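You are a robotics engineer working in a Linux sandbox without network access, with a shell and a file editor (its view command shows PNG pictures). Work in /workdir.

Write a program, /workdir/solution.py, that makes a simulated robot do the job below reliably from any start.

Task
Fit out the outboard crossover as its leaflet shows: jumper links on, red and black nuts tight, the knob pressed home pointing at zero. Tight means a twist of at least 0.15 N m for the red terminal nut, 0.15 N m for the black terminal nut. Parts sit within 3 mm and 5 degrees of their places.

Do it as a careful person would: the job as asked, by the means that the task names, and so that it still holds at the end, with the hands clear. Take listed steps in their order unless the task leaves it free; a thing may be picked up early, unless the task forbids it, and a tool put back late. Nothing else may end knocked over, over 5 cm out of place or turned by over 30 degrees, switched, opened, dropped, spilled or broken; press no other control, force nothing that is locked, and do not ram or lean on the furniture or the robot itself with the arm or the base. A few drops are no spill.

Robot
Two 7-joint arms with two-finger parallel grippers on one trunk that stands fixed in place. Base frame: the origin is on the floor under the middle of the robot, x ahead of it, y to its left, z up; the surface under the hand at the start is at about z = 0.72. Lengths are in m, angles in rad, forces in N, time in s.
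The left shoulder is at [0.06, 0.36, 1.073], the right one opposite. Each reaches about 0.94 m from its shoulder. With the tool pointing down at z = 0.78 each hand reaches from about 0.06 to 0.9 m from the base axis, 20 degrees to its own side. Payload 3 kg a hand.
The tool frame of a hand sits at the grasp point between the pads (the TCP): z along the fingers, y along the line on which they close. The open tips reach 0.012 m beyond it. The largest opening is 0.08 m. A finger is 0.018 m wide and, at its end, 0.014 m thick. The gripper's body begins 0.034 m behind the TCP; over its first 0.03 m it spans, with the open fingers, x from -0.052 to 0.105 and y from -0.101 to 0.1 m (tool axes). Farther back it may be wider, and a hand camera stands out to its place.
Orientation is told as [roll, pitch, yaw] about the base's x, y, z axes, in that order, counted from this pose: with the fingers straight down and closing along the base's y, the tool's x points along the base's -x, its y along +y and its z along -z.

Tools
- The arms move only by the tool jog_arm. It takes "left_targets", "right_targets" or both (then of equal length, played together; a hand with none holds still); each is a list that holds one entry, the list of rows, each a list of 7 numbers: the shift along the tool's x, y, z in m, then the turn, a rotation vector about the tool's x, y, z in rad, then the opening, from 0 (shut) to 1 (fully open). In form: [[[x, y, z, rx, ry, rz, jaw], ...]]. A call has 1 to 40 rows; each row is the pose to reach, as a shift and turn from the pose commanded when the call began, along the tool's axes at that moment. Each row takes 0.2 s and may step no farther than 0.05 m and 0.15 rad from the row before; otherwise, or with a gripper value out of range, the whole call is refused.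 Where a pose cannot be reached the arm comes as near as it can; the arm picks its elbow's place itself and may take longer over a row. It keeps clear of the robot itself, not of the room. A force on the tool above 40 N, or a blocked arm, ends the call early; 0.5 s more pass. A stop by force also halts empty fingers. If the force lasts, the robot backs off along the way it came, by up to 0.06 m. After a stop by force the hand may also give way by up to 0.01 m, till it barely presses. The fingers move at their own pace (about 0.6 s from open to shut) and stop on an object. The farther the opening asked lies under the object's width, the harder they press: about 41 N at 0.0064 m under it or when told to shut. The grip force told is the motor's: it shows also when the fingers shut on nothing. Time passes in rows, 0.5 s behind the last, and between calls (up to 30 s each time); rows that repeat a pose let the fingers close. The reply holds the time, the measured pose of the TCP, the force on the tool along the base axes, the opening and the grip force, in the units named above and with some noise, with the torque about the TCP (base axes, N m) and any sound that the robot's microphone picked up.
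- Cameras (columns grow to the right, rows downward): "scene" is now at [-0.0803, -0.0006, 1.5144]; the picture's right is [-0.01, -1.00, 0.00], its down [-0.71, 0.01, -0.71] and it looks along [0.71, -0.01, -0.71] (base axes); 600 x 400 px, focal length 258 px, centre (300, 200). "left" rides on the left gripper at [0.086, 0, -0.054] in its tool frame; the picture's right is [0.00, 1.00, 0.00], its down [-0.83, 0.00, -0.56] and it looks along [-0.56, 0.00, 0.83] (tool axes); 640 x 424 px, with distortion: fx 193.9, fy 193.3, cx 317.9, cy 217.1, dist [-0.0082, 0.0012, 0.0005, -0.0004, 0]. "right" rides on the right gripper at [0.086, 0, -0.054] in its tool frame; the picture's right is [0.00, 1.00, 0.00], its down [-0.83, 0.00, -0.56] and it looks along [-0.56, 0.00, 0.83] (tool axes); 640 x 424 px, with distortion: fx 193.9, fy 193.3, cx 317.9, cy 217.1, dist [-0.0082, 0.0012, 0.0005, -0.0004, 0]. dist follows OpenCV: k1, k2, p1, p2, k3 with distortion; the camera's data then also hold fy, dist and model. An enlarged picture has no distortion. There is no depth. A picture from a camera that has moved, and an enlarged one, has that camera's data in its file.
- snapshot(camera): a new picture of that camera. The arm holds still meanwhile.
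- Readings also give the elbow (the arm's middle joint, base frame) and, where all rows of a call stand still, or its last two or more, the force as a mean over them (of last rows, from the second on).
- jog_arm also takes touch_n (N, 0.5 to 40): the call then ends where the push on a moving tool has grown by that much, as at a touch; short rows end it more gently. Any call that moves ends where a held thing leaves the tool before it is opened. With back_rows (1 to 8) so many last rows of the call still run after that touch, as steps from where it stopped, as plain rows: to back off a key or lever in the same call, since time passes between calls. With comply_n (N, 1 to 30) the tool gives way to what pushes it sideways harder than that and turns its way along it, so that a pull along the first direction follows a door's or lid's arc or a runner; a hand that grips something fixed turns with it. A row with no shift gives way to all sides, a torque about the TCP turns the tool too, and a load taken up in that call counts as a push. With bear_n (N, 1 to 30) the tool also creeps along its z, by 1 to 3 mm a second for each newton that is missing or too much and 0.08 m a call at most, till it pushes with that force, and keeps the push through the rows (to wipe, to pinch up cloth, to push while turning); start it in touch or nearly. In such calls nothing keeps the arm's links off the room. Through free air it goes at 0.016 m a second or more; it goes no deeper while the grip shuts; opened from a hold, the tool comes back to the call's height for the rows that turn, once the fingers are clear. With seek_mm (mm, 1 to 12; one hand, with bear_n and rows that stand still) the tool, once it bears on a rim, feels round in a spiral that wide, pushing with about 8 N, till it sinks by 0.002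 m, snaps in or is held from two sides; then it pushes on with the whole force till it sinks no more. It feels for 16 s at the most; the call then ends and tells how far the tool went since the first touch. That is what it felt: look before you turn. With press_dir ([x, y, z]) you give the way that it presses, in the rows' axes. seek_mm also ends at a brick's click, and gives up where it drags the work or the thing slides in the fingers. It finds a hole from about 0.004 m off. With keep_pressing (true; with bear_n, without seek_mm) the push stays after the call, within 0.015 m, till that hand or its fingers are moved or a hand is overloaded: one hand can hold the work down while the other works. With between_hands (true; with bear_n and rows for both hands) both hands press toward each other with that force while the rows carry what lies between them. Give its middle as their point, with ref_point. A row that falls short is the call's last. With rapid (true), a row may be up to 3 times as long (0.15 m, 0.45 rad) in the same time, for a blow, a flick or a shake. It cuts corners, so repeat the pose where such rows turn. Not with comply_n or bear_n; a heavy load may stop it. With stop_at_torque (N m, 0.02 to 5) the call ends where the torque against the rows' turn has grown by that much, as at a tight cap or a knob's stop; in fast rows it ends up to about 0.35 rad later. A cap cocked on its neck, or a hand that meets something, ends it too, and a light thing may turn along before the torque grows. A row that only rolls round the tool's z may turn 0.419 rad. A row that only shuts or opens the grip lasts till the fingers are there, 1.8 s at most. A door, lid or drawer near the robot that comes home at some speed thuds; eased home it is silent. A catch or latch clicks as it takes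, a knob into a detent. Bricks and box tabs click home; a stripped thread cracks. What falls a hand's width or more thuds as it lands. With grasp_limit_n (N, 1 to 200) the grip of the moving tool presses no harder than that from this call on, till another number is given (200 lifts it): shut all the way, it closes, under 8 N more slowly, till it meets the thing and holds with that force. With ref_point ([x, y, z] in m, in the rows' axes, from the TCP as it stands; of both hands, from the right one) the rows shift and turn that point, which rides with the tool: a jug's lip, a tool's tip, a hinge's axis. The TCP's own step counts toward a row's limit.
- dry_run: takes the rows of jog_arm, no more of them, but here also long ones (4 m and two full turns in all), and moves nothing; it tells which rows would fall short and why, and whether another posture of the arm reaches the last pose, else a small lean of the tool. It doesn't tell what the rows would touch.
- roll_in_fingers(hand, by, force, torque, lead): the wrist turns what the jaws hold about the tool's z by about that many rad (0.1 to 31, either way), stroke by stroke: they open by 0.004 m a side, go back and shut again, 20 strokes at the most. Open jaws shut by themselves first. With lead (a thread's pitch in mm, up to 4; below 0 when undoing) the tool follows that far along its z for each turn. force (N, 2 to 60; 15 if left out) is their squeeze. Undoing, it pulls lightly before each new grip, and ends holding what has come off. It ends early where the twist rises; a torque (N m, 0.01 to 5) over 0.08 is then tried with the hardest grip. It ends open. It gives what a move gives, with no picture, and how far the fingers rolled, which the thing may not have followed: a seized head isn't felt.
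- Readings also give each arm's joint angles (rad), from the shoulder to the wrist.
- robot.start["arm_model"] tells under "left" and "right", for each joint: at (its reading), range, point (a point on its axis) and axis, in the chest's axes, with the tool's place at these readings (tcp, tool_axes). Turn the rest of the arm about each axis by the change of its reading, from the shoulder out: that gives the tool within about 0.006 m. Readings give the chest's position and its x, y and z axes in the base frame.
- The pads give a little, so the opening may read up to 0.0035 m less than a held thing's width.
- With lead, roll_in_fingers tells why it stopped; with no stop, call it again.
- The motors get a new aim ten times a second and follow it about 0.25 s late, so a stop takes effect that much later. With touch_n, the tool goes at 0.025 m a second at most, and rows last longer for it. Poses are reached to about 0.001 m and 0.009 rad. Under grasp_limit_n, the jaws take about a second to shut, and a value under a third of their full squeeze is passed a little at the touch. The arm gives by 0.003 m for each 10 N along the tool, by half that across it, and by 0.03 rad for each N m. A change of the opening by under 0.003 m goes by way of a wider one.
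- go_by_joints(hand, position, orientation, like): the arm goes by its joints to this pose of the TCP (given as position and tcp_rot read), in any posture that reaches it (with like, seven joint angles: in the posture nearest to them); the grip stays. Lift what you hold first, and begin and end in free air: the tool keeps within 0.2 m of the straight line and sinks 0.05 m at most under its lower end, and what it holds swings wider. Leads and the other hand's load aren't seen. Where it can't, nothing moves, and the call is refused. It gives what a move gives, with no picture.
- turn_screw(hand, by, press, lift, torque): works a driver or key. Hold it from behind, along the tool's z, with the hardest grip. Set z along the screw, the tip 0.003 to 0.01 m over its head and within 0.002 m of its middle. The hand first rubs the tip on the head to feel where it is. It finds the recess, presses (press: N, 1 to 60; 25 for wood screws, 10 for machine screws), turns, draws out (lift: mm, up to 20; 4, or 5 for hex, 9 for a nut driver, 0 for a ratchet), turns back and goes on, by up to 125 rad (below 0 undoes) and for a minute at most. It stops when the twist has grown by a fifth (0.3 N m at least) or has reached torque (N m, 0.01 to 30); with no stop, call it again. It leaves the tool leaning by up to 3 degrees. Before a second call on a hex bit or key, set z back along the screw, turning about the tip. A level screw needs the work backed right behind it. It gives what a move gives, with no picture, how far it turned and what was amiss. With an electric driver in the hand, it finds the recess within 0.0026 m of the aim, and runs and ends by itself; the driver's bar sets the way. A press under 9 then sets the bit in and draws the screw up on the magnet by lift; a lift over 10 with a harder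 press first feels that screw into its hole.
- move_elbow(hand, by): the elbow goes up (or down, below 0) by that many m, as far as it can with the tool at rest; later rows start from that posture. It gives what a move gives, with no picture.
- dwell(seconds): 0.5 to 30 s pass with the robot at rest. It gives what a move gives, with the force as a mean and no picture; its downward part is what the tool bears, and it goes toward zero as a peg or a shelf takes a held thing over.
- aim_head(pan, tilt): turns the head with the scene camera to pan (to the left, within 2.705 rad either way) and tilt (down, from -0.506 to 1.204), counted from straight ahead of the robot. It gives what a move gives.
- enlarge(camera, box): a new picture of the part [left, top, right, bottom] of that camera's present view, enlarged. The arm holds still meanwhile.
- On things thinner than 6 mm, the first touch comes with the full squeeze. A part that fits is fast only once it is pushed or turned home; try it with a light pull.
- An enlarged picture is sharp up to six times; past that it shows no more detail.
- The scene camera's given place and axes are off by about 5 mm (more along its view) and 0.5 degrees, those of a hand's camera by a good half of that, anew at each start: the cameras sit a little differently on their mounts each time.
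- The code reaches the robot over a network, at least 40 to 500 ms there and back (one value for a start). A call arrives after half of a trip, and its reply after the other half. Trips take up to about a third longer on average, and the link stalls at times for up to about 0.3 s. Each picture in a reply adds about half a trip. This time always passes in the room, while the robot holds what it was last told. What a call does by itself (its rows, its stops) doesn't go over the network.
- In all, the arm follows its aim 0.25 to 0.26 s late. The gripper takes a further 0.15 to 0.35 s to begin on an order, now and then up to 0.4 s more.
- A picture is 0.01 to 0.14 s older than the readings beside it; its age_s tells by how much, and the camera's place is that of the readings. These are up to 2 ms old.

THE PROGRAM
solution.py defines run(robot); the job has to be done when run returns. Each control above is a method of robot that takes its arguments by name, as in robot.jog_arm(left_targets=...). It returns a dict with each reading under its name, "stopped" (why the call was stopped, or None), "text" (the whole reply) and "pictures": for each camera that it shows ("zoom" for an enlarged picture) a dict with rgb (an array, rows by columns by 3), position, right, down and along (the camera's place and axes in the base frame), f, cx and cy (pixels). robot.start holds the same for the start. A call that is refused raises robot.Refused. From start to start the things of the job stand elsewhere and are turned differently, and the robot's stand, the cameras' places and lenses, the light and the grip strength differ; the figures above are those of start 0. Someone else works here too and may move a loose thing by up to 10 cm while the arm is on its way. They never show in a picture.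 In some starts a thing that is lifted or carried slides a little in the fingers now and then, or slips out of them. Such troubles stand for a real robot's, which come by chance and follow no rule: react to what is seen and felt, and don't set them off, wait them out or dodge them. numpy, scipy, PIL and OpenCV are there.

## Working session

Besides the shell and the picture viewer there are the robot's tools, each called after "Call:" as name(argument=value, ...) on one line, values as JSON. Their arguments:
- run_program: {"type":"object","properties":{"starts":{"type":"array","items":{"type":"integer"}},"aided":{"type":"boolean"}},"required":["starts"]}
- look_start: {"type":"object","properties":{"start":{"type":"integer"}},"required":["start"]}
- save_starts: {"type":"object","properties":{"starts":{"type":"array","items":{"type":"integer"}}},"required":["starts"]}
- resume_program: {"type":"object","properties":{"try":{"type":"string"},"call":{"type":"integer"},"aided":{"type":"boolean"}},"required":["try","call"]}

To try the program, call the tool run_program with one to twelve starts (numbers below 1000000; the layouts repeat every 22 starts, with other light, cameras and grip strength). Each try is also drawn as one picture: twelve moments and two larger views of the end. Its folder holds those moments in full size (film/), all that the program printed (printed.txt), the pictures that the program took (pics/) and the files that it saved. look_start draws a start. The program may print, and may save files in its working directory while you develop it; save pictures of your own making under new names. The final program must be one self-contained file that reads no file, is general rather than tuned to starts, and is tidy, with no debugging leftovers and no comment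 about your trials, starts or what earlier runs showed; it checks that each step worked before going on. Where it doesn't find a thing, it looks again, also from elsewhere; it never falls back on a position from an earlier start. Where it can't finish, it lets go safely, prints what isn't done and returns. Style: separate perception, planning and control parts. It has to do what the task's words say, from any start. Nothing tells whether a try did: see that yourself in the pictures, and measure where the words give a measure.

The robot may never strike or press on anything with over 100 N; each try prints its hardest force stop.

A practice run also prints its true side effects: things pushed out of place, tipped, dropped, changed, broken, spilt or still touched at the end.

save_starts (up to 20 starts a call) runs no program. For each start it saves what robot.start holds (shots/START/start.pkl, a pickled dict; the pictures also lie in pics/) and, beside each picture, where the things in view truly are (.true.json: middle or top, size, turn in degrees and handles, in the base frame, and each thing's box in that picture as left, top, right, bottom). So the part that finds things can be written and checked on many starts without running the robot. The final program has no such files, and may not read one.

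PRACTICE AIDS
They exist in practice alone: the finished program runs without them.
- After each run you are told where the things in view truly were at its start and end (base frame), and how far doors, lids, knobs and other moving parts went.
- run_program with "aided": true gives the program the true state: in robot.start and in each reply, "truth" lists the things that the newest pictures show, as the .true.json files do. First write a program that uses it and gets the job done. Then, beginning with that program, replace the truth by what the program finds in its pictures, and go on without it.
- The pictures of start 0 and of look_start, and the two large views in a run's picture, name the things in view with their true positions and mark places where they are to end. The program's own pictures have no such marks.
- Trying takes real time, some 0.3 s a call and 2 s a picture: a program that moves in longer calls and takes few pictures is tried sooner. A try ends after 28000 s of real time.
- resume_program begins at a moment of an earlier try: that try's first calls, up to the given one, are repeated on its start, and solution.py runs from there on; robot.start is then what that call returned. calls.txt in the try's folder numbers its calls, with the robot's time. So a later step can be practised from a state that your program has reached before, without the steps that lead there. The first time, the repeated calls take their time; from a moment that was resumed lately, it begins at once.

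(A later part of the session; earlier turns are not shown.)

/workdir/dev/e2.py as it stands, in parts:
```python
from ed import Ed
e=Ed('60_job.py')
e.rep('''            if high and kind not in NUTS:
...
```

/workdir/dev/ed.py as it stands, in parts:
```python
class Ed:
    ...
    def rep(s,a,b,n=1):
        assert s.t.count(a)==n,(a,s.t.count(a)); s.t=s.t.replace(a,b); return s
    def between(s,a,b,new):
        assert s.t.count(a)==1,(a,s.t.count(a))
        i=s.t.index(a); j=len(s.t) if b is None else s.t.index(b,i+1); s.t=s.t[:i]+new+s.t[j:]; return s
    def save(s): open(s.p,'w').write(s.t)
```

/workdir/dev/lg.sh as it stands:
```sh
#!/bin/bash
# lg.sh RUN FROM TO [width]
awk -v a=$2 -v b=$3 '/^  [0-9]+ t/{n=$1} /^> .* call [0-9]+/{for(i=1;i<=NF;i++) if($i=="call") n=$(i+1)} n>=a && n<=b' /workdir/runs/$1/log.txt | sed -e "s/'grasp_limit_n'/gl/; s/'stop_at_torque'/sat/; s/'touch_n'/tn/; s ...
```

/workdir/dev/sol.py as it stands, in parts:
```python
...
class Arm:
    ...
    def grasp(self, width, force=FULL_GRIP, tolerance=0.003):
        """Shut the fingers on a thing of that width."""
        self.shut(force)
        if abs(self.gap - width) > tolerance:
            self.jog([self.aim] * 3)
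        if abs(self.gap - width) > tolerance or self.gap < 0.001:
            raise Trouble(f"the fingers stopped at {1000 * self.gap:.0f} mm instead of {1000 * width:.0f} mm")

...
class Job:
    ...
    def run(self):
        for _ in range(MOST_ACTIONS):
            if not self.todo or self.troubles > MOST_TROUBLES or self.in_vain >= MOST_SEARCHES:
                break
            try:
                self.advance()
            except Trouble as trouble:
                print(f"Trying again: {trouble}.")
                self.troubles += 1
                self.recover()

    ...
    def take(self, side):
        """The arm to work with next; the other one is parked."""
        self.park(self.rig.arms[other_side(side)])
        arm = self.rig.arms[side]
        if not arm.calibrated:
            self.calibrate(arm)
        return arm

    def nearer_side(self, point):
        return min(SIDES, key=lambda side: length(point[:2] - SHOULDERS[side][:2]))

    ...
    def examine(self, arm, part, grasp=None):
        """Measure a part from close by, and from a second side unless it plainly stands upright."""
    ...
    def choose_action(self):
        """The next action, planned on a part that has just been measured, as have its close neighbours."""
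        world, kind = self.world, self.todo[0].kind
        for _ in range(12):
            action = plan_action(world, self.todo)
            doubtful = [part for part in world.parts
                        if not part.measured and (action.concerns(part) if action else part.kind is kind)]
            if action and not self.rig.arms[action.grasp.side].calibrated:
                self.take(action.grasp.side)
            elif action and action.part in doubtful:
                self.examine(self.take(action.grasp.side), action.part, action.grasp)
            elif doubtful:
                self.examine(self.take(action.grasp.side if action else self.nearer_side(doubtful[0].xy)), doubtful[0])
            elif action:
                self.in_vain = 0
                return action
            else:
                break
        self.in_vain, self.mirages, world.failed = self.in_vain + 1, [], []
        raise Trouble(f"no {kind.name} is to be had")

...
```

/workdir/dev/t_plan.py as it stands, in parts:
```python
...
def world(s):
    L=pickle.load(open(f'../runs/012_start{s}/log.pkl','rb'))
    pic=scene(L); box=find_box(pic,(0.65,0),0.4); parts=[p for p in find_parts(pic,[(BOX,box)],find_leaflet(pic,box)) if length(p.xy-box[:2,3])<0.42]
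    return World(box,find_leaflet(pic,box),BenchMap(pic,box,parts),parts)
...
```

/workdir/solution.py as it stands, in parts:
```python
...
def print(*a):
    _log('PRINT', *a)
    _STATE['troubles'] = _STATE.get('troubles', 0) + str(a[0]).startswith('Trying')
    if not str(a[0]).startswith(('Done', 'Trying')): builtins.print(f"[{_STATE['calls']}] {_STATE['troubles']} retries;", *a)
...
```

```bash
cd /workdir/dev; grep -E "^  (39|40) t" ../runs/025_start0/log.txt | sed -E 's/stopped in row ([0-9]+).*(row|one)[^ ]*/STOP \1/' | cut -c1-200; for r in ../runs/02[0-2]_*; do echo "== $r $(grep -c snap $r/log.txt)"; grep -A1 -B1 "make_fast.*the knob" $r/log.txt | grep -E "^  [0-9]+ t" | sed -E "s/stopped in row ([0-9]+) \([a-z ]*\): the force on the tool changed by as much as was asked; the commanded pose/STOP \1/; s/'touch_n'/tn/; s/ now lies on the rows. way, where the tool stands//; s/  */ /g" | awk '{s=$0; sub(/ y-?[0-9].* gap/," gap",s); print s}' | cut -c1-200;  grep "= measure_on_site \[\(59\|60\)" $r/log.txt; done
```

```text
  39 t1306 l n11 {'touch_n': 5.0} p[734.3  67.2 801.5] y-1.09 l0.00 q0.3 gap26.6 g41 F[1.6, -0.7, -1.9] T-0.04 STOP 11 line, as far along as the tool got snap
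  40 t1308 l n10 {'touch_n': 12} p[734.3  67.2 801.5] y-1.09 l-0.00 q0.3 gap26.6 g41 F[-0.5, 0.8, 0.2] T-0.06 STOP 6 line, as far along as the tool got 
== ../runs/020_start0 0
== ../runs/020_start1 1
 431 t803 l n11 {tn: 5.0} p[635.4 28.5 801.6] gap26.3 g30 F[1.8, 0.0, -1.4] T0.02 STOP 11 now lies on the row's line, as far along as the tool got snap
 432 t804 l n10 {tn: 12} p[635.5 28.5 801.6] gap26.3 g30 F[0.4, 0.0, 0.6] T0.03 STOP 5 now lies on the row's line, as far along as the tool got 
    = measure_on_site [60.2 -4.   2.9] yaw 0.1 tilt 0.0
== ../runs/020_start10 1
 376 t719 r n11 {tn: 5.0} p[ 548.9 -250.9 802.4] gap26.7 g29 F[0.3, 1.2, -2.7] T0.0 STOP 11 now lies on the row's line, as far along as the tool got snap
 377 t721 r n10 {tn: 12} p[ 548.9 -250.9 802.4] gap26.7 g29 F[0.3, -0.7, -0.2] T-0.04 STOP 5 now lies on the row's line, as far along as the tool got 
    = measure_on_site [59.9 -3.9  3. ] yaw -0.4 tilt 0.1
== ../runs/020_start14 1
 428 t799 l n11 {tn: 5.0} p[628.7 34.3 801.7] gap26.3 g39 F[0.2, -0.9, -3.2] T-0.03 STOP 11 now lies on the row's line, as far along as the tool got snap
 429 t800 l n10 {tn: 12} p[628.7 34.3 801.6] gap26.3 g39 F[-0.1, -1.0, -0.4] T-0.07 STOP 5 now lies on the row's line, as far along as the tool got 
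    = measure_on_site [59.9 -3.8  2.9] yaw -0.3 tilt 0.1
== ../runs/020_start3 1
 491 t860 l n11 {tn: 5.0} p[664. 124.8 804.2] gap26.6 g30 F[0.5, -1.0, 0.0] T0.02 STOP 11 now lies on the row's line, as far along as the tool got snap
 492 t862 l n10 {tn: 12} p[664. 124.8 804.2] gap26.6 g31 F[-0.4, -0.1, -0.4] T0.0 STOP 5 now lies on the row's line, as far along as the tool got 
    = measure_on_site [59.9 -4.1  2.9] yaw -0.7 tilt 0.1
== ../runs/020_start7 1
 480 t923 r n11 {tn: 5.0} p[579.1 148.3 802.4] gap26.8 g39 F[1.1, 0.4, 0.3] T0.01 STOP 11 now lies on the row's line, as far along as the tool got snap
 481 t925 r n10 {tn: 12} p[579.1 148.3 802.4] gap26.8 g39 F[0.4, 1.2, -0.7] T0.04 STOP 6 now lies on the row's line, as far along as the tool got 
    = measure_on_site [60.2 -4.   3.2] yaw 1.3 tilt 0.1
== ../runs/021_start13 0
== ../runs/021_start17 1
 536 t972 r n11 {tn: 5.0} p[578.2 -12.2 801.8] gap26.7 g32 F[0.8, -0.2, -2.5] T0.02 STOP 11 now lies on the row's line, as far along as the tool got snap
 537 t973 r n10 {tn: 12} p[578.2 -12.2 801.7] gap26.7 g32 F[-0.6, -0.6, -0.3] T-0.02 STOP 5 now lies on the row's line, as far along as the tool got 
    = measure_on_site [60.2 -4.   3. ] yaw -0.8 tilt 0.1
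== ../runs/021_start2 0
== ../runs/021_start5 1
 851 t1637 l n11 {tn: 5.0} p[715.9 -34.7 802.1] gap26.8 g27 F[1.2, -0.6, -2.3] T0.0 STOP 11 now lies on the row's line, as far along as the tool got snap
 852 t1638 l n10 {tn: 12} p[715.9 -34.7 802.1] gap26.8 g27 F[-0.8, 0.0, 0.8] T-0.04 STOP 6 now lies on the row's line, as far along as the tool got 
    = measure_on_site [59.9 -4.1  3. ] yaw 0.4 tilt 0.1
== ../runs/021_start8 0
== ../runs/021_start9 0
== ../runs/022_start0 1
 464 t1034 l n11 {tn: 5.0} p[795.2 89.1 801.5] gap26.6 g41 F[1.6, 0.3, -2.1] T-0.01 STOP 11 now lies on the row's line, as far along as the tool got snap
 465 t1036 l n10 {tn: 12} p[795.2 89.1 801.4] gap26.6 g41 F[-0.4, 0.2, -0.8] T0.02 STOP 6 now lies on the row's line, as far along as the tool got 
    = measure_on_site [60.  -4.2  2.9] yaw -0.3 tilt 0.2
== ../runs/022_start12 1
 495 t985 l n11 {tn: 5.0} p[696.6 109.9 802.3] gap26.8 g37 F[-0.7, 0.0, -0.8] T-0.02 STOP 11 now lies on the row's line, as far along as the tool got snap
 496 t987 l n10 {tn: 12} p[696.6 109.9 802.3] gap26.8 g37 F[-0.4, 0.9, -0.5] T-0.02 STOP 5 now lies on the row's line, as far along as the tool got 
    = measure_on_site [59.9 -4.2  2.9] yaw -0.2 tilt 0.1
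== ../runs/022_start15 1
 444 t840 l n2 {'bear_n': 6, 'seek_mm': 3} p[633.8 31.8 801.5] gap26.6 g24 F[0.5, 0.2, 1.3] T-0.01 stopped in row 2 (left hand): it sank and bears again, or is held from two sides; the commanded pose 
 445 t842 l n10 {tn: 12} p[633.8 31.8 801.5] gap26.6 g24 F[-0.3, 0.8, 0.6] T-0.04 STOP 4 now lies on the row's line, as far along as the tool got 
    = measure_on_site [60.3 -3.9  2.6] yaw -0.2 tilt 0.2
== ../runs/022_start16 1
 905 t1682 l n11 {tn: 5.0} p[612.7 -11.4 801.5] gap26.7 g38 F[1.4, -0.4, -2.7] T-0.02 STOP 11 now lies on the row's line, as far along as the tool got snap
 906 t1684 l n10 {tn: 12} p[612.6 -11.4 801.5] gap26.7 g38 F[0.0, -0.3, 0.0] T0.0 STOP 5 now lies on the row's line, as far along as the tool got 
    = measure_on_site [59.8 -4.   2.9] yaw -0.3 tilt 0.0
== ../runs/022_start19 1
 420 t782 l n11 {tn: 5.0} p[599.6 17.8 801.3] gap26.7 g35 F[1.3, -1.8, -3.1] T0.0 STOP 11 now lies on the row's line, as far along as the tool got snap
 421 t784 l n10 {tn: 12} p[599.6 17.8 801.3] gap26.7 g35 F[0.9, -0.6, -0.4] T0.02 STOP 5 now lies on the row's line, as far along as the tool got 
    = measure_on_site [59.7 -4.   2.9] yaw -0.4 tilt 0.1
== ../runs/022_start4 1
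 450 t858 l n2 {'bear_n': 6, 'seek_mm': 3} p[633.7 -41.1 802.5] gap26.7 g38 F[0.3, -1.7, -0.9] T0.03 stopped in row 2 (left hand): it sank and bears again, or is held from two sides; the commanded pos
 451 t860 l n10 {tn: 12} p[633.7 -41.1 802.5] gap26.7 g38 F[-0.1, 0.1, -1.4] T-0.05 STOP 5 now lies on the row's line, as far along as the tool got 
    = measure_on_site [60.2 -4.1  3.1] yaw 1.2 tilt 0.2
```

```bash
cd /workdir/dev; ./lg.sh 022_start15 422 446 150; echo; ./lg.sh 022_start4 428 451 150; echo; for r in ../runs/02[0-3]_*; do echo -n "$(basename $r):$(grep -c seek_mm $r/log.txt)/$(grep -c '^> line_up' $r/log.txt)/$(grep -c '^> put_on' $r/log.txt) "; done
```

```text
 422 t810 l n5 p[653.2 201. 770.8] y-0.88 l0.00 q0.0 gap42.8 g0 F[0.9, 0.1, 0.3] T-0.03 
 423 t813 l n9 {tn: 5.0} p[653.2 200.9 740.6] y-0.88 l0.00 q0.0 gap42.8 g0 F[-0.4, 0.6, -0.2] T-0.01 
 424 t814 l n2 p[653.3 200.9 740.8] y-0.88 l0.00 q0.0 gap42.8 g0 F[0.9, 0.5, -0.5] T-0.02 
 425 t816 l n1 {gl: 200} p[653.3 200.9 740.7] y-0.88 l0.00 q0.0 gap26.6 g24 F[-0.8, -0.8, -0.3] T0.0 
> put_on ['left', 'the knob'] call 425 real 619
> line_up ['left', 'the knob'] call 425 real 619
 426 t821 l n23 p[634.2 31.2 826.9] y-2.81 l0.00 q0.4 gap26.6 g24 F[-0.9, -0.5, -0.8] T-0.02 
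 fit box pic428 s0.84 n112 [692.3 16.4 778. ] yaw 169.1 tilt 0.0
 fit knob pic430 s0.94 n113 [634.1 31. 805.8] yaw 169.0 tilt 0.3
 = measure_held [-0.3 0.1 21.2] yaw 30.4 tilt 0.3 from [ 0. -0. 21.] yaw 30.0 tilt 0.0
 431 t825 l n5 {tn: 5.0} p[634.7 31.9 818.2] y-2.80 l0.00 q0.4 gap26.6 g25 F[-0.1, -0.3, 0.1] T-0.02 
 432 t827 l n11 {tn: 5.0} p[634.5 31.9 812.7] y-2.80 l-0.00 q0.4 gap26.6 g24 F[-0.8, 0.1, -0.6] T0.0 STOP 6 the force on the tool changed by as much a
 433 t828 l n3 p[634.7 32. 825.1] y-2.80 l0.00 q0.4 gap26.6 g24 F[0.0, -0.6, -0.2] T0.0 
> line_up ['left', 'the knob'] call 433 real 635
 434 t829 l n3 p[634. 31.7 827.2] y-2.80 l-0.00 q0.4 gap26.6 g24 F[0.1, 0.2, -0.1] T0.01 
 fit box pic436 s0.68 n92 [691.9 16.3 778. ] yaw 169.0 tilt 0.0
 fit knob pic438 s0.94 n113 [633.7 31.6 806.1] yaw 169.1 tilt 0.8
 = measure_held [-0.4 0.1 21.1] yaw 30.5 tilt 0.7 from [-0.3 0.1 21.2] yaw 30.4 tilt 0.3
 439 t833 l n5 {tn: 5.0} p[634.3 31.8 819. ] y-2.80 l-0.00 q0.4 gap26.6 g24 F[0.4, -0.1, -0.8] T0.0 
 440 t834 l n2 {tn: 5.0} p[634.3 31.8 819. ] y-2.80 l-0.00 q0.4 gap26.6 g24 F[0.4, -0.6, -0.9] T0.03 
 441 t835 l n2 {tn: 5.0} p[634.5 32.1 817.6] y-2.80 l-0.00 q0.4 gap26.6 g24 F[-1.1, -0.4, -0.6] T0.03 
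 442 t836 l n2 {tn: 5.0} p[633.3 31.8 817.9] y-2.80 l0.00 q0.4 gap26.6 g24 F[0.1, 0.9, -0.9] T0.01 
 443 t838 l n11 {tn: 5.0} p[633.8 31.6 812.7] y-2.80 l0.00 q0.4 gap26.6 g24 F[-0.2, -0.1, -0.8] T0.0 STOP 5 the force on the tool changed by as much a
 444 t840 l n2 {'bear_n': 6, 'seek_mm': 3} p[633.8 31.8 801.5] y-2.80 l0.00 q0.4 gap26.6 g24 F[0.5, 0.2, 1.3] T-0.01 STOP 2 it sank and bears again, o
> make_fast ['left', 'the knob'] call 444 real 651
 445 t842 l n10 {tn: 12} p[633.8 31.8 801.5] y-2.80 l0.00 q0.4 gap26.6 g24 F[-0.3, 0.8, 0.6] T-0.04 STOP 4 the force on the tool changed by as much as
 446 t843 l n1 p[633.8 31.8 801.5] y-2.80 l0.00 q0.4 gap36.7 g0 F[-0.8, 0.6, -0.6] T0.01 

 428 t822 l n6 p[606.2 86.4 837.6] y-2.48 l0.00 q0.3 gap79.7 g0 F[-0.3, -0.5, -0.2] T0.01 
 = measure_part 2 views knob s0.84 mid [605.7 87.4 729.6] yaw -57 tilt 0
 = plan_action left knob the knob goal None at [0.6057 0.0874 0.741 ] y-1.00 l0 w0.0272 play0.016
> pick_up ['left', 'knob'] call 430 real 642
 431 t831 l n16 p[605.5 87.9 771. ] y-1.00 l-0.00 q0.0 gap42.5 g0 F[-1.0, 0.1, 0.5] T0.0 
 432 t834 l n9 {tn: 5.0} p[606.1 87.4 741.3] y-1.00 l-0.00 q0.0 gap42.5 g0 F[0.2, -0.1, -0.1] T0.04 
 433 t835 l n2 p[606. 87.4 741.4] y-1.00 l-0.00 q0.0 gap42.5 g0 F[0.3, 0.1, -0.8] T-0.01 
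 434 t836 l n1 {gl: 200} p[606. 87.4 741.3] y-1.00 l-0.00 q0.0 gap26.7 g38 F[0.2, 0.5, 0.5] T0.01 
> put_on ['left', 'the knob'] call 434 real 649
> line_up ['left', 'the knob'] call 434 real 649
 435 t841 l n19 p[632.7 -40.9 827. ] y-2.70 l0.00 q0.4 gap26.7 g38 F[-0.1, 0.4, -0.2] T0.0 
 fit box pic437 s0.72 n107 [689.6 -18.3 778. ] yaw -154.0 tilt 0.0
 fit knob pic439 s0.94 n116 [632.6 -41. 805.1] yaw -154.7 tilt 0.2
 = measure_held [-0.3 -0. 22.1] yaw 0.6 tilt 0.1 from [-0. 0. 21.] yaw -0.0 tilt 0.0
 440 t845 l n5 {tn: 5.0} p[633.9 -40.9 819.2] y-2.68 l0.00 q0.4 gap26.7 g38 F[0.0, 0.1, -0.5] T0.01 
 441 t847 l n11 {tn: 5.0} p[634. -40.9 813.6] y-2.68 l-0.00 q0.4 gap26.7 g38 F[0.5, -0.9, 0.3] T0.0 STOP 6 the force on the tool changed by as much as
 442 t848 l n3 p[633.8 -40.8 825.1] y-2.68 l-0.00 q0.4 gap26.7 g38 F[0.2, 0.1, -0.6] T0.06 
> line_up ['left', 'the knob'] call 442 real 661
 443 t850 l n4 p[634.5 -40.6 828.4] y-2.68 l0.00 q0.4 gap26.7 g38 F[-0.3, -0.3, 0.2] T-0.01 
 fit box pic445 s0.70 n98 [689.4 -18. 778. ] yaw -154.0 tilt 0.0
 fit knob pic447 s0.94 n116 [634.2 -40.8 806.3] yaw -154.1 tilt 0.2
 = measure_held [-0.3 -0. 22.1] yaw 0.7 tilt 0.1 from [-0.3 -0. 22.1] yaw 0.6 tilt 0.1
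 448 t854 l n5 {tn: 5.0} p[633.7 -40.8 818.8] y-2.68 l0.00 q0.4 gap26.7 g38 F[0.1, 0.2, -0.2] T0.04 
 449 t856 l n11 {tn: 5.0} p[634.1 -40.9 813.5] y-2.68 l-0.00 q0.4 gap26.7 g38 F[0.2, 0.3, 0.1] T-0.01 STOP 6 the force on the tool changed by as much 
 450 t858 l n2 {'bear_n': 6, 'seek_mm': 3} p[633.7 -41.1 802.5] y-2.68 l-0.00 q0.4 gap26.7 g38 F[0.3, -1.7, -0.9] T0.03 STOP 2 it sank and bears again
> make_fast ['left', 'the knob'] call 450 real 673
 451 t860 l n10 {tn: 12} p[633.7 -41.1 802.5] y-2.68 l0.00 q0.4 gap26.7 g38 F[-0.1, 0.1, -1.4] T-0.05 STOP 5 the force on the tool changed by as much 

020_start0:0/9/8 020_start1:0/8/7 020_start10:1/8/7 020_start14:0/9/9 020_start3:0/10/7 020_start7:1/9/7 021_start13:0/3/3 021_start17:0/10/9 021_start2:0/23/23 021_start5:0/13/13 021_start8:0/6/5 021_start9:0/1/1 022_start0:0/7/7 022_start12:1/9/8 022_start15:1/8/7 022_start16:0/9/8 022_start19:0/7/7 022_start4:1/8/7 023_start11:0/12/12 023_start13:0/10/10 023_start14:0/14/13 023_start18:0/11/10 023_start2:1/13/12 023_start4:0/12/12 023_start6:0/5/5 023_start9:1/14/12 
```

```bash
cd /workdir/dev; cat > e3.py <<'P'
from ed import Ed
e=Ed('60_job.py')
e.between('            if action and not self.rig.arms[action.grasp.side].calibrated:','        self.in_vain, self.mirages, world.failed =','''            if not action and not doubtful:
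                break
            side = action.grasp.side if action else self.nearer_side(doubtful[0].xy)
            if not self.rig.arms[side].calibrated:
                self.take(side)
            elif action and action.part in doubtful:
                self.examine(self.take(side), action.part, action.grasp)
            elif doubtful:
                self.examine(self.take(side), doubtful[0])
            else:
                self.in_vain = 0
                return action
''')
e.rep('''            except Trouble as trouble:
                print(f"Trying again: {trouble}.")''','''            except (Trouble, ValueError, cv2.error) as trouble:     # the last two: a picture with nothing to fit
                print(f"Trying again: {trouble}.")''')
e.save()
P
python3 e3.py && ./build.sh && python3 unused.py && cmp sol.py ../solution.py && python3 -c "import sys; sys.path.insert(0,'/workdir'); import solution" ; rm -rf /workdir/__pycache__; grep -n -i -E "debug|trial|start [0-9]|open\(.*['\"][rw]|pickle|truth" ../solution.py; echo "sounds heard in runs 020-025:"; cat ../runs/02[0-5]_*/log.txt | grep -o -w -E "crack|thud|snap|pop|click" | sort | uniq -c; ls -la /workdir
```

```text
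lines 2231 over120 0 max 120
sounds heard in runs 020-025:
      3 pop
     23 snap
      5 thud
total 136
drwxr-xr-x  7 agent agent   4096 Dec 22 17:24 .
drwxr-xr-x 22 root  root    4096 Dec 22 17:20 ..
drwxr-xr-x  5 agent agent   4096 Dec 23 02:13 dev
drwxr-xr-x  2 agent agent   4096 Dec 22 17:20 pics
drwxr-xr-x 78 agent agent   4096 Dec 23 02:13 runs
drwxr-xr-x 22 agent agent   4096 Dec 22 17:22 shots
-rw-r--r--  1 agent agent 107061 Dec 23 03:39 solution.py
drwxr-xr-x  3 agent agent   4096 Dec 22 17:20 start0
```

View /workdir/runs/025_start0/film.png

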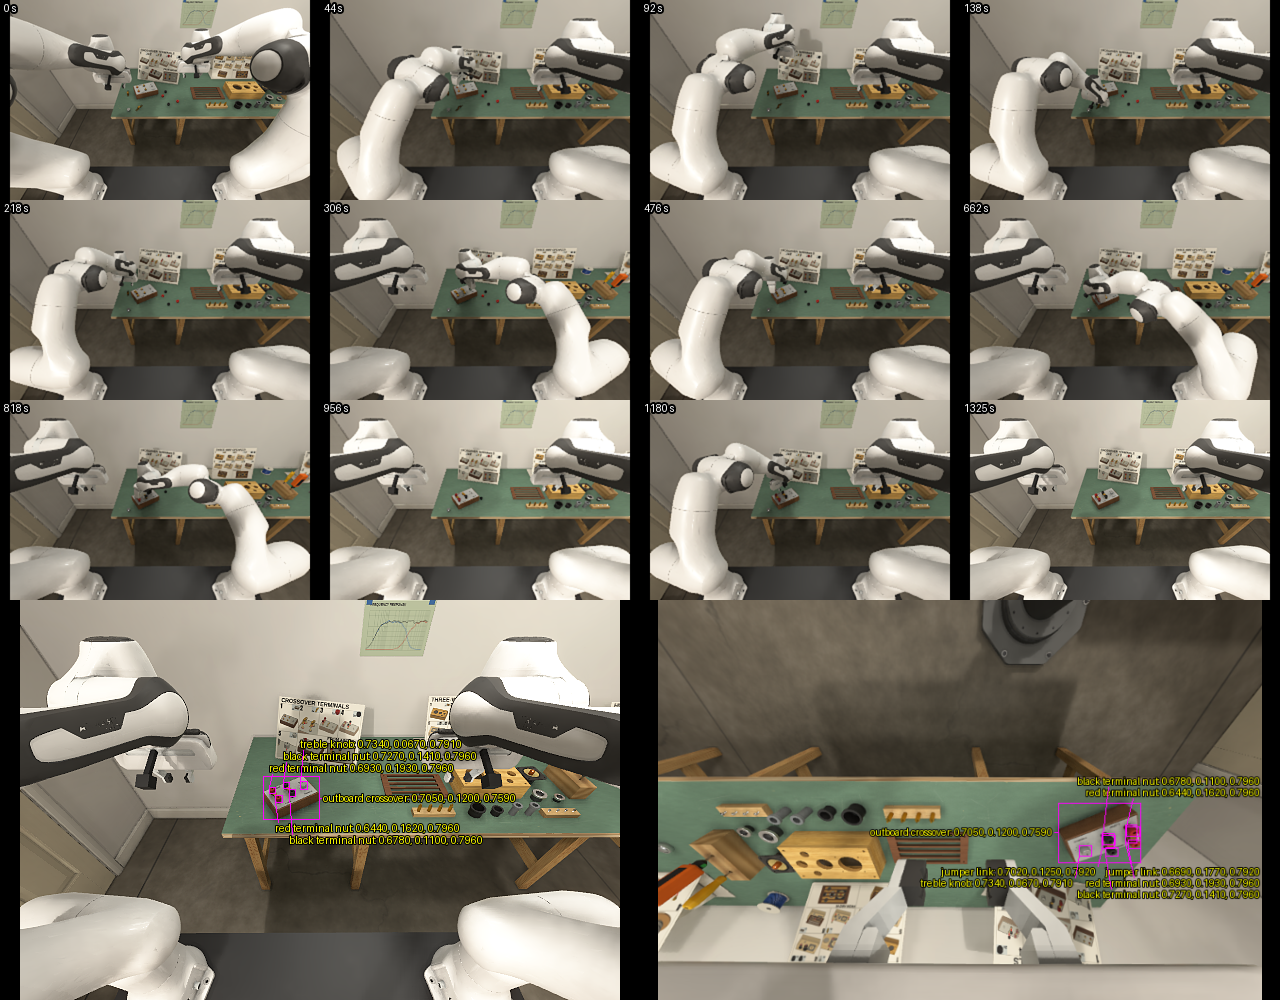

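Call:
run_program(starts=[20,21,23,24,27,28,30,31,33,35,39,40])

```text
start 20: the program ran to its end; ended at 996 s after 443 calls; force stops 0; side effects: none; picture: runs/026_start20/film.png
truly, at the start (base frame, m): outboard crossover middle [0.795, 0.059, 0.759], turned 177.0 degrees; jumper link middle [0.728, 0.272, 0.728], turned 0.0 degrees; jumper link middle [0.809, 0.254, 0.728], turned -50.0 degrees; red terminal nut middle [0.601, -0.128, 0.73], turned 103.0 degrees; red terminal nut middle [0.781, -0.223, 0.73], turned 146.0 degrees; black terminal nut middle [0.64, 0.035, 0.73], turned -148.0 degrees; black terminal nut middle [0.619, -0.189, 0.73], turned 18.0 degrees; treble knob middle [0.606, 0.17, 0.729], turned 53.0 degrees; grille peg middle [0.63, -0.407, 0.755], turned -90.0 degrees; grille peg middle [0.63, -0.449, 0.755], turned -90.0 degrees; grille peg middle [0.63, -0.491, 0.755], turned -90.0 degrees; peg block middle [0.63, -0.47, 0.73], turned -90.0 degrees; grille peg middle [0.63, -0.533, 0.755], turned -90.0 degrees; slatted grille middle [0.8, -0.435, 0.725], turned -90.0 degrees
truly, at the end (base frame, m): outboard crossover middle [0.658, 0.017, 0.759], turned -175.0 degrees; jumper link middle [0.664, 0.017, 0.792], turned 5.0 degrees; jumper link middle [0.727, 0.024, 0.792], turned 5.0 degrees; red terminal nut middle [0.729, -0.005, 0.796], turned 151.0 degrees; red terminal nut middle [0.723, 0.052, 0.796], turned -46.0 degrees; black terminal nut middle [0.662, 0.047, 0.796], turned -147.0 degrees; black terminal nut middle [0.667, -0.011, 0.796], turned 96.0 degrees; treble knob middle [0.598, 0.016, 0.791], turned -175.0 degrees
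Trying again: the fingers stopped at 0 mm instead of 20 mm.
Done: the link on the black posts.
Done: the link on the red posts.
Done: the red HIGH nut.
Done: the red LOW nut.
Done: the black HIGH nut.
Done: the black LOW nut.
Done: the knob.
All parts are fitted.

start 21: the program ran to its end; ended at 754 s after 404 calls; force stops 0; side effects: none; picture: runs/026_start21/film.png
truly, at the start (base frame, m): outboard crossover middle [0.757, 0.004, 0.759], turned 23.0 degrees; jumper link middle [0.735, 0.159, 0.728], turned -161.0 degrees; jumper link middle [0.761, 0.242, 0.728], turned -58.0 degrees; red terminal nut middle [0.599, -0.101, 0.73], turned -167.0 degrees; red terminal nut middle [0.831, -0.27, 0.73], turned -140.0 degrees; black terminal nut middle [0.788, -0.174, 0.73], turned 101.0 degrees; black terminal nut middle [0.686, -0.171, 0.73], turned -67.0 degrees; treble knob middle [0.665, 0.175, 0.729], turned 140.0 degrees; grille peg middle [0.63, -0.457, 0.755], turned -90.0 degrees; grille peg middle [0.63, -0.499, 0.755], turned -90.0 degrees; grille peg middle [0.63, -0.541, 0.755], turned -90.0 degrees; peg block middle [0.63, -0.52, 0.73], turned -90.0 degrees; slatted grille middle [0.8, -0.485, 0.725], turned -90.0 degrees; grille peg middle [0.63, -0.583, 0.755], turned -90.0 degrees
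truly, at the end (base frame, m): outboard crossover middle [0.714, 0.023, 0.759], turned 23.0 degrees; jumper link middle [0.709, 0.021, 0.792], turned -157.0 degrees; jumper link middle [0.652, -0.004, 0.792], turned -157.0 degrees; red terminal nut middle [0.64, 0.023, 0.796], turned -116.0 degrees; red terminal nut middle [0.663, -0.03, 0.796], turned 3.0 degrees; black terminal nut middle [0.72, -0.006, 0.796], turned -174.0 degrees; black terminal nut middle [0.697, 0.047, 0.796], turned -15.0 degrees; treble knob middle [0.771, 0.043, 0.791], turned 23.0 degrees
Done: the link on the red posts.
Done: the link on the black posts.
Done: the red HIGH nut.
Done: the red LOW nut.
Done: the black HIGH nut.
Done: the black LOW nut.
Done: the knob.
All parts are fitted.

start 23: the program ran to its end; ended at 994 s after 500 calls; force stops 0; side effects: none; picture: runs/026_start23/film.png
truly, at the start (base frame, m): outboard crossover middle [0.742, 0.013, 0.759], turned 175.0 degrees; jumper link middle [0.749, 0.177, 0.728], turned -99.0 degrees; jumper link middle [0.739, 0.278, 0.728], turned 67.0 degrees; red terminal nut middle [0.731, -0.258, 0.73], turned 59.0 degrees; red terminal nut middle [0.852, -0.121, 0.73], turned -116.0 degrees; black terminal nut middle [0.691, -0.172, 0.73], turned 64.0 degrees; black terminal nut middle [0.796, -0.14, 0.73], turned 122.0 degrees; treble knob middle [0.58, 0.147, 0.729], turned -51.0 degrees; grille peg middle [0.63, -0.457, 0.755], turned -90.0 degrees; grille peg middle [0.63, -0.499, 0.755], turned -90.0 degrees; grille peg middle [0.63, -0.541, 0.755], turned -90.0 degrees; peg block middle [0.63, -0.52, 0.73], turned -90.0 degrees; slatted grille middle [0.8, -0.485, 0.725], turned -90.0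 degrees; grille peg middle [0.63, -0.583, 0.755], turned -90.0 degrees
truly, at the end (base frame, m): outboard crossover middle [0.693, 0.021, 0.759], turned 174.0 degrees; jumper link middle [0.698, 0.021, 0.792], turned 174.0 degrees; jumper link middle [0.761, 0.014, 0.792], turned -6.0 degrees; red terminal nut middle [0.758, -0.015, 0.796], turned 173.0 degrees; red terminal nut middle [0.763, 0.043, 0.796], turned -123.0 degrees; black terminal nut middle [0.696, -0.009, 0.796], turned 132.0 degrees; black terminal nut middle [0.702, 0.049, 0.796], turned 157.0 degrees; treble knob middle [0.633, 0.031, 0.791], turned 175.0 degrees
Trying again: the jumper link slipped out of the fingers.
Done: the link on the black posts.
Done: the link on the red posts.
Done: the red HIGH nut.
Done: the red LOW nut.
Done: the black HIGH nut.
Done: the black LOW nut.
Done: the knob.
All parts are fitted.

start 24: the program ran to its end; ended at 957 s after 545 calls; force stops 0; side effects: none; picture: runs/026_start24/film.png
truly, at the start (base frame, m): outboard crossover middle [0.707, 0.042, 0.759], turned 179.0 degrees; jumper link middle [0.622, 0.19, 0.728], turned -120.0 degrees; jumper link middle [0.767, 0.272, 0.728], turned -8.0 degrees; red terminal nut middle [0.699, -0.094, 0.73], turned -13.0 degrees; red terminal nut middle [0.778, -0.216, 0.73], turned -83.0 degrees; black terminal nut middle [0.83, -0.16, 0.73], turned 173.0 degrees; black terminal nut middle [0.63, -0.236, 0.73], turned -67.0 degrees; treble knob middle [0.697, 0.299, 0.729], turned 12.0 degrees; grille peg middle [0.63, -0.407, 0.755], turned -90.0 degrees; grille peg middle [0.63, -0.449, 0.755], turned -90.0 degrees; grille peg middle [0.63, -0.491, 0.755], turned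 -90.0 degrees; peg block middle [0.63, -0.47, 0.73], turned -90.0 degrees; grille peg middle [0.63, -0.533, 0.755], turned -90.0 degrees; slatted grille middle [0.8, -0.435, 0.725], turned -90.0 degrees
truly, at the end (base frame, m): outboard crossover middle [0.658, 0.026, 0.759], turned 178.0 degrees; jumper link middle [0.664, 0.025, 0.792], turned 178.0 degrees; jumper link middle [0.726, 0.022, 0.792], turned 177.0 degrees; red terminal nut middle [0.727, 0.052, 0.796], turned 10.0 degrees; red terminal nut middle [0.725, -0.006, 0.796], turned 10.0 degrees; black terminal nut middle [0.665, 0.054, 0.796], turned -115.0 degrees; black terminal nut middle [0.663, -0.004, 0.796], turned 6.0 degrees; treble knob middle [0.598, 0.032, 0.791], turned 178.0 degrees
Done: the link on the red posts.
Trying again: the fingers stopped at 0 mm instead of 20 mm.
Done: the link on the black posts.
Trying again: the red nut slipped out of the fingers.
Done: the red HIGH nut.
Done: the red LOW nut.
Done: the black HIGH nut.
Done: the black LOW nut.
Done: the knob.
All parts are fitted.

start 27: the program ran to its end; ended at 766 s after 406 calls; force stops 0; side effects: none; picture: runs/026_start27/film.png
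truly, at the start (base frame, m): outboard crossover middle [0.725, 0.035, 0.759], turned -9.0 degrees; jumper link middle [0.706, 0.186, 0.728], turned -84.0 degrees; jumper link middle [0.856, 0.243, 0.728], turned 47.0 degrees; red terminal nut middle [0.698, -0.174, 0.73], turned 111.0 degrees; red terminal nut middle [0.846, -0.265, 0.73], turned 20.0 degrees; black terminal nut middle [0.738, -0.091, 0.73], turned 34.0 degrees; black terminal nut middle [0.632, -0.248, 0.73], turned 126.0 degrees; treble knob middle [0.633, 0.257, 0.729], turned 9.0 degrees; grille peg middle [0.63, -0.457, 0.755], turned -90.0 degrees; grille peg middle [0.63, -0.499, 0.755], turned -90.0 degrees; grille peg middle [0.63, -0.541, 0.755], turned -90.0 degrees; peg block middle [0.63, -0.52, 0.73], turned -90.0 degrees; slatted grille middle [0.8, -0.485, 0.725], turned -90.0 degrees; grille peg middle [0.63, -0.583, 0.755], turned -90.0 degrees
truly, at the end (base frame, m): outboard crossover middle [0.706, 0.035, 0.759], turned -9.0 degrees; jumper link middle [0.7, 0.036, 0.792], turned 171.0 degrees; jumper link middle [0.638, 0.046, 0.792], turned -9.0 degrees; red terminal nut middle [0.643, 0.074, 0.796], turned -170.0 degrees; red terminal nut middle [0.634, 0.017, 0.796], turned 84.0 degrees; black terminal nut middle [0.695, 0.007, 0.796], turned 51.0 degrees; black terminal nut middle [0.705, 0.064, 0.796], turned -154.0 degrees; treble knob middle [0.765, 0.021, 0.791], turned -9.0 degrees
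Done: the link on the red posts.
Done: the link on the black posts.
Done: the red HIGH nut.
Done: the red LOW nut.
Done: the black HIGH nut.
Done: the black LOW nut.
Done: the knob.
All parts are fitted.

start 28: the program ran to its end; ended at 995 s after 495 calls; force stops 0; side effects: none; picture: runs/026_start28/film.png
truly, at the start (base frame, m): outboard crossover middle [0.789, 0.029, 0.759], turned -92.0 degrees; jumper link middle [0.814, 0.194, 0.728], turned -83.0 degrees; jumper link middle [0.801, 0.29, 0.728], turned 80.0 degrees; red terminal nut middle [0.826, -0.123, 0.73], turned -110.0 degrees; red terminal nut middle [0.672, -0.213, 0.73], turned 62.0 degrees; black terminal nut middle [0.725, -0.131, 0.73], turned 115.0 degrees; black terminal nut middle [0.749, -0.268, 0.73], turned 164.0 degrees; treble knob middle [0.665, 0.131, 0.729], turned 19.0 degrees; grille peg middle [0.63, -0.457, 0.755], turned -90.0 degrees; grille peg middle [0.63, -0.499, 0.755], turned -90.0 degrees; grille peg middle [0.63, -0.541, 0.755], turned -90.0 degrees; peg block middle [0.63, -0.52, 0.73], turned -90.0 degrees; grille peg middle [0.63, -0.583, 0.755], turned -90.0 degrees; slatted grille middle [0.8, -0.485, 0.725], turned -90.0 degrees
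truly, at the end (base frame, m): outboard crossover middle [0.713, 0.024, 0.759], turned -65.0 degrees; jumper link middle [0.71, 0.029, 0.792], turned -66.0 degrees; jumper link middle [0.684, 0.085, 0.792], turned 115.0 degrees; red terminal nut middle [0.711, 0.098, 0.796], turned -129.0 degrees; red terminal nut middle [0.658, 0.074, 0.796], turned 146.0 degrees; black terminal nut middle [0.684, 0.018, 0.796], turned -120.0 degrees; black terminal nut middle [0.737, 0.042, 0.796], turned -52.0 degrees; treble knob middle [0.734, -0.032, 0.791], turned -66.0 degrees
Done: the link on the red posts.
Trying again: the fingers stopped at 0 mm instead of 16 mm.
Done: the link on the black posts.
Done: the red LOW nut.
Done: the red HIGH nut.
Done: the black HIGH nut.
Done: the black LOW nut.
Done: the knob.
All parts are fitted.

start 30: the program ran to its end; ended at 997 s after 523 calls; force stops 0; side effects: none; picture: runs/026_start30/film.png
truly, at the start (base frame, m): outboard crossover middle [0.779, -0.044, 0.759], turned -7.0 degrees; jumper link middle [0.717, 0.085, 0.728], turned 107.0 degrees; jumper link middle [0.648, 0.2, 0.728], turned -48.0 degrees; red terminal nut middle [0.679, -0.154, 0.73], turned -5.0 degrees; red terminal nut middle [0.627, -0.262, 0.73], turned 124.0 degrees; black terminal nut middle [0.767, -0.245, 0.73], turned -125.0 degrees; black terminal nut middle [0.705, -0.324, 0.73], turned -20.0 degrees; treble knob middle [0.64, 0.135, 0.729], turned -4.0 degrees; grille peg middle [0.63, -0.507, 0.755], turned -90.0 degrees; grille peg middle [0.63, -0.549, 0.755], turned -90.0 degrees; grille peg middle [0.63, -0.591, 0.755], turned -90.0 degrees; peg block middle [0.63, -0.57, 0.73], turned -90.0 degrees
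truly, at the end (base frame, m): outboard crossover middle [0.715, -0.045, 0.759], turned -7.0 degrees; jumper link middle [0.71, -0.045, 0.792], turned -7.0 degrees; jumper link middle [0.648, -0.037, 0.792], turned 173.0 degrees; red terminal nut middle [0.645, -0.066, 0.796], turned 6.0 degrees; red terminal nut middle [0.651, -0.008, 0.796], turned 177.0 degrees; black terminal nut middle [0.706, -0.073, 0.796], turned -55.0 degrees; black terminal nut middle [0.713, -0.016, 0.796], turned 94.0 degrees; treble knob middle [0.775, -0.056, 0.791], turned -7.0 degrees
Done: the link on the red posts.
Done: the link on the black posts.
Trying again: the fingers stopped at 0 mm instead of 23 mm.
Done: the red HIGH nut.
Done: the red LOW nut.
Done: the black HIGH nut.
Done: the black LOW nut.
Done: the knob.
All parts are fitted.

start 31: the program ran to its end; ended at 916 s after 510 calls; force stops 0; side effects: none; picture: runs/026_start31/film.png
truly, at the start (base frame, m): outboard crossover middle [0.77, -0.078, 0.759], turned 164.0 degrees; jumper link middle [0.745, 0.08, 0.728], turned -174.0 degrees; jumper link middle [0.633, 0.175, 0.728], turned -123.0 degrees; red terminal nut middle [0.661, -0.253, 0.73], turned 117.0 degrees; red terminal nut middle [0.839, -0.28, 0.73], turned 113.0 degrees; black terminal nut middle [0.725, -0.249, 0.73], turned -81.0 degrees; black terminal nut middle [0.604, -0.284, 0.73], turned 175.0 degrees; treble knob middle [0.647, 0.066, 0.729], turned -82.0 degrees; grille peg middle [0.63, -0.557, 0.755], turned -90.0 degrees; grille peg middle [0.63, -0.599, 0.755], turned -90.0 degrees; grille peg middle [0.63, -0.641, 0.755], turned -90.0 degrees; peg block middle [0.63, -0.62, 0.73], turned -90.0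 degrees
truly, at the end (base frame, m): outboard crossover middle [0.72, -0.107, 0.759], turned 163.0 degrees; jumper link middle [0.785, -0.127, 0.792], turned 163.0 degrees; jumper link middle [0.726, -0.109, 0.792], turned -17.0 degrees; red terminal nut middle [0.777, -0.155, 0.796], turned 147.0 degrees; red terminal nut middle [0.794, -0.099, 0.796], turned 105.0 degrees; black terminal nut middle [0.735, -0.081, 0.796], turned -55.0 degrees; black terminal nut middle [0.718, -0.136, 0.796], turned -127.0 degrees; treble knob middle [0.664, -0.086, 0.791], turned 163.0 degrees
Trying again: the jumper link slipped out of the fingers.
Done: the link on the black posts.
Done: the link on the red posts.
Done: the red HIGH nut.
Done: the red LOW nut.
Done: the black HIGH nut.
Done: the black LOW nut.
Done: the knob.
All parts are fitted.

start 33: the program ran to its end; ended at 863 s after 437 calls; force stops 0; side effects: none; picture: runs/026_start33/film.png
truly, at the start (base frame, m): outboard crossover middle [0.805, -0.048, 0.759], turned -14.0 degrees; jumper link middle [0.845, 0.075, 0.728], turned -80.0 degrees; jumper link middle [0.685, 0.218, 0.728], turned 148.0 degrees; red terminal nut middle [0.617, -0.043, 0.73], turned -164.0 degrees; red terminal nut middle [0.807, -0.21, 0.73], turned 67.0 degrees; black terminal nut middle [0.616, -0.114, 0.73], turned -5.0 degrees; black terminal nut middle [0.744, -0.316, 0.73], turned 96.0 degrees; treble knob middle [0.688, 0.08, 0.729], turned -10.0 degrees; grille peg middle [0.63, -0.507, 0.755], turned -90.0 degrees; grille peg middle [0.63, -0.549, 0.755], turned -90.0 degrees; grille peg middle [0.63, -0.591, 0.755], turned -90.0 degrees; peg block middle [0.63, -0.57, 0.73],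 turned -90.0 degrees; grille peg middle [0.63, -0.633, 0.755], turned -90.0 degrees; slatted grille middle [0.8, -0.535, 0.725], turned -90.0 degrees
truly, at the end (base frame, m): outboard crossover middle [0.748, -0.16, 0.759], turned 25.0 degrees; jumper link middle [0.743, -0.162, 0.792], turned -155.0 degrees; jumper link middle [0.686, -0.19, 0.792], turned -156.0 degrees; red terminal nut middle [0.674, -0.163, 0.796], turned -66.0 degrees; red terminal nut middle [0.699, -0.215, 0.796], turned 45.0 degrees; black terminal nut middle [0.755, -0.189, 0.796], turned 95.0 degrees; black terminal nut middle [0.73, -0.136, 0.796], turned 104.0 degrees; treble knob middle [0.804, -0.138, 0.791], turned 26.0 degrees
Done: the link on the red posts.
Done: the link on the black posts.
Done: the red HIGH nut.
Done: the red LOW nut.
Done: the black HIGH nut.
Done: the black LOW nut.
Done: the knob.
All parts are fitted.

start 35: the program ran to its end; ended at 890 s after 458 calls; force stops 0; side effects: none; picture: runs/026_start35/film.png
truly, at the start (base frame, m): outboard crossover middle [0.606, 0.086, 0.759], turned -109.0 degrees; jumper link middle [0.393, 0.156, 0.728], turned 27.0 degrees; jumper link middle [0.401, -0.065, 0.728], turned 95.0 degrees; red terminal nut middle [0.613, -0.093, 0.73], turned -94.0 degrees; red terminal nut middle [0.845, 0.096, 0.73], turned -53.0 degrees; black terminal nut middle [0.737, -0.003, 0.73], turned 128.0 degrees; black terminal nut middle [0.76, 0.115, 0.73], turned -79.0 degrees; treble knob middle [0.457, 0.019, 0.729], turned 36.0 degrees; leaflet middle [0.544, 0.359, 0.853], turned 3.0 degrees
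truly, at the end (base frame, m): outboard crossover middle [0.606, 0.086, 0.759], turned -109.0 degrees; jumper link middle [0.608, 0.092, 0.792], turned 71.0 degrees; jumper link middle [0.628, 0.15, 0.792], turned 70.0 degrees; red terminal nut middle [0.656, 0.141, 0.796], turned -53.0 degrees; red terminal nut middle [0.601, 0.16, 0.796], turned -74.0 degrees; black terminal nut middle [0.635, 0.083, 0.796], turned 109.0 degrees; black terminal nut middle [0.581, 0.102, 0.796], turned 35.0 degrees; treble knob middle [0.582, 0.031, 0.791], turned -109.0 degrees; leaflet middle [0.544, 0.359, 0.853], turned 3.0 degrees
Done: the link on the red posts.
Done: the link on the black posts.
Done: the red HIGH nut.
Done: the red LOW nut.
Done: the black HIGH nut.
Done: the black LOW nut.
Done: the knob.
All parts are fitted.

start 39: the program ran to its end; ended at 707 s after 356 calls; force stops 0; side effects: none; picture: runs/026_start39/film.png
truly, at the start (base frame, m): outboard crossover middle [0.578, 0.047, 0.759], turned -85.0 degrees; jumper link middle [0.388, 0.033, 0.728], turned 24.0 degrees; jumper link middle [0.301, 0.021, 0.728], turned -150.0 degrees; red terminal nut middle [0.771, 0.009, 0.73], turned 139.0 degrees; red terminal nut middle [0.727, -0.047, 0.73], turned -74.0 degrees; black terminal nut middle [0.727, 0.156, 0.73], turned -166.0 degrees; black terminal nut middle [0.841, 0.061, 0.73], turned -122.0 degrees; treble knob middle [0.364, -0.1, 0.729], turned 21.0 degrees; leaflet middle [0.529, 0.346, 0.853], turned -15.0 degrees
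truly, at the end (base frame, m): outboard crossover middle [0.577, 0.048, 0.759], turned -85.0 degrees; jumper link middle [0.576, 0.054, 0.792], turned 95.0 degrees; jumper link middle [0.571, 0.115, 0.792], turned -85.0 degrees; red terminal nut middle [0.542, 0.112, 0.796], turned 125.0 degrees; red terminal nut middle [0.6, 0.118, 0.796], turned -70.0 degrees; black terminal nut middle [0.605, 0.056, 0.796], turned -177.0 degrees; black terminal nut middle [0.548, 0.051, 0.796], turned -132.0 degrees; treble knob middle [0.579, -0.013, 0.791], turned -84.0 degrees; leaflet middle [0.529, 0.346, 0.853], turned -15.0 degrees
Done: the link on the red posts.
Done: the link on the black posts.
Done: the red HIGH nut.
Done: the red LOW nut.
Done: the black HIGH nut.
Done: the black LOW nut.
Done: the knob.
All parts are fitted.

start 40: the program ran to its end; ended at 852 s after 452 calls; force stops 0; side effects: none; picture: runs/026_start40/film.png
truly, at the start (base frame, m): outboard crossover middle [0.715, -0.028, 0.759], turned -98.0 degrees; jumper link middle [0.849, 0.1, 0.728], turned -158.0 degrees; jumper link middle [0.676, 0.172, 0.728], turned -24.0 degrees; red terminal nut middle [0.648, -0.205, 0.73], turned 136.0 degrees; red terminal nut middle [0.801, -0.302, 0.73], turned -22.0 degrees; black terminal nut middle [0.713, -0.193, 0.73], turned 108.0 degrees; black terminal nut middle [0.782, -0.247, 0.73], turned 82.0 degrees; treble knob middle [0.601, 0.197, 0.729], turned -57.0 degrees; grille peg middle [0.63, -0.507, 0.755], turned -90.0 degrees; grille peg middle [0.63, -0.549, 0.755], turned -90.0 degrees; grille peg middle [0.63, -0.591, 0.755], turned -90.0 degrees; peg block middle [0.63, -0.57, 0.73], turned -90.0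 degrees; grille peg middle [0.63, -0.633, 0.755], turned -90.0 degrees; slatted grille middle [0.8, -0.535, 0.725], turned -90.0 degrees
truly, at the end (base frame, m): outboard crossover middle [0.699, -0.035, 0.759], turned -94.0 degrees; jumper link middle [0.699, -0.029, 0.792], turned -94.0 degrees; jumper link middle [0.703, 0.032, 0.792], turned -94.0 degrees; red terminal nut middle [0.732, 0.031, 0.796], turned 176.0 degrees; red terminal nut middle [0.674, 0.035, 0.796], turned 125.0 degrees; black terminal nut middle [0.67, -0.027, 0.796], turned 119.0 degrees; black terminal nut middle [0.728, -0.031, 0.796], turned 155.0 degrees; treble knob middle [0.691, -0.095, 0.791], turned -94.0 degrees
Done: the link on the red posts.
Trying again: the fingers stopped at 0 mm instead of 20 mm.
Done: the link on the black posts.
Done: the red HIGH nut.
Done: the red LOW nut.
Done: the black HIGH nut.
Done: the black LOW nut.
Done: the knob.
All parts are fitted.
```

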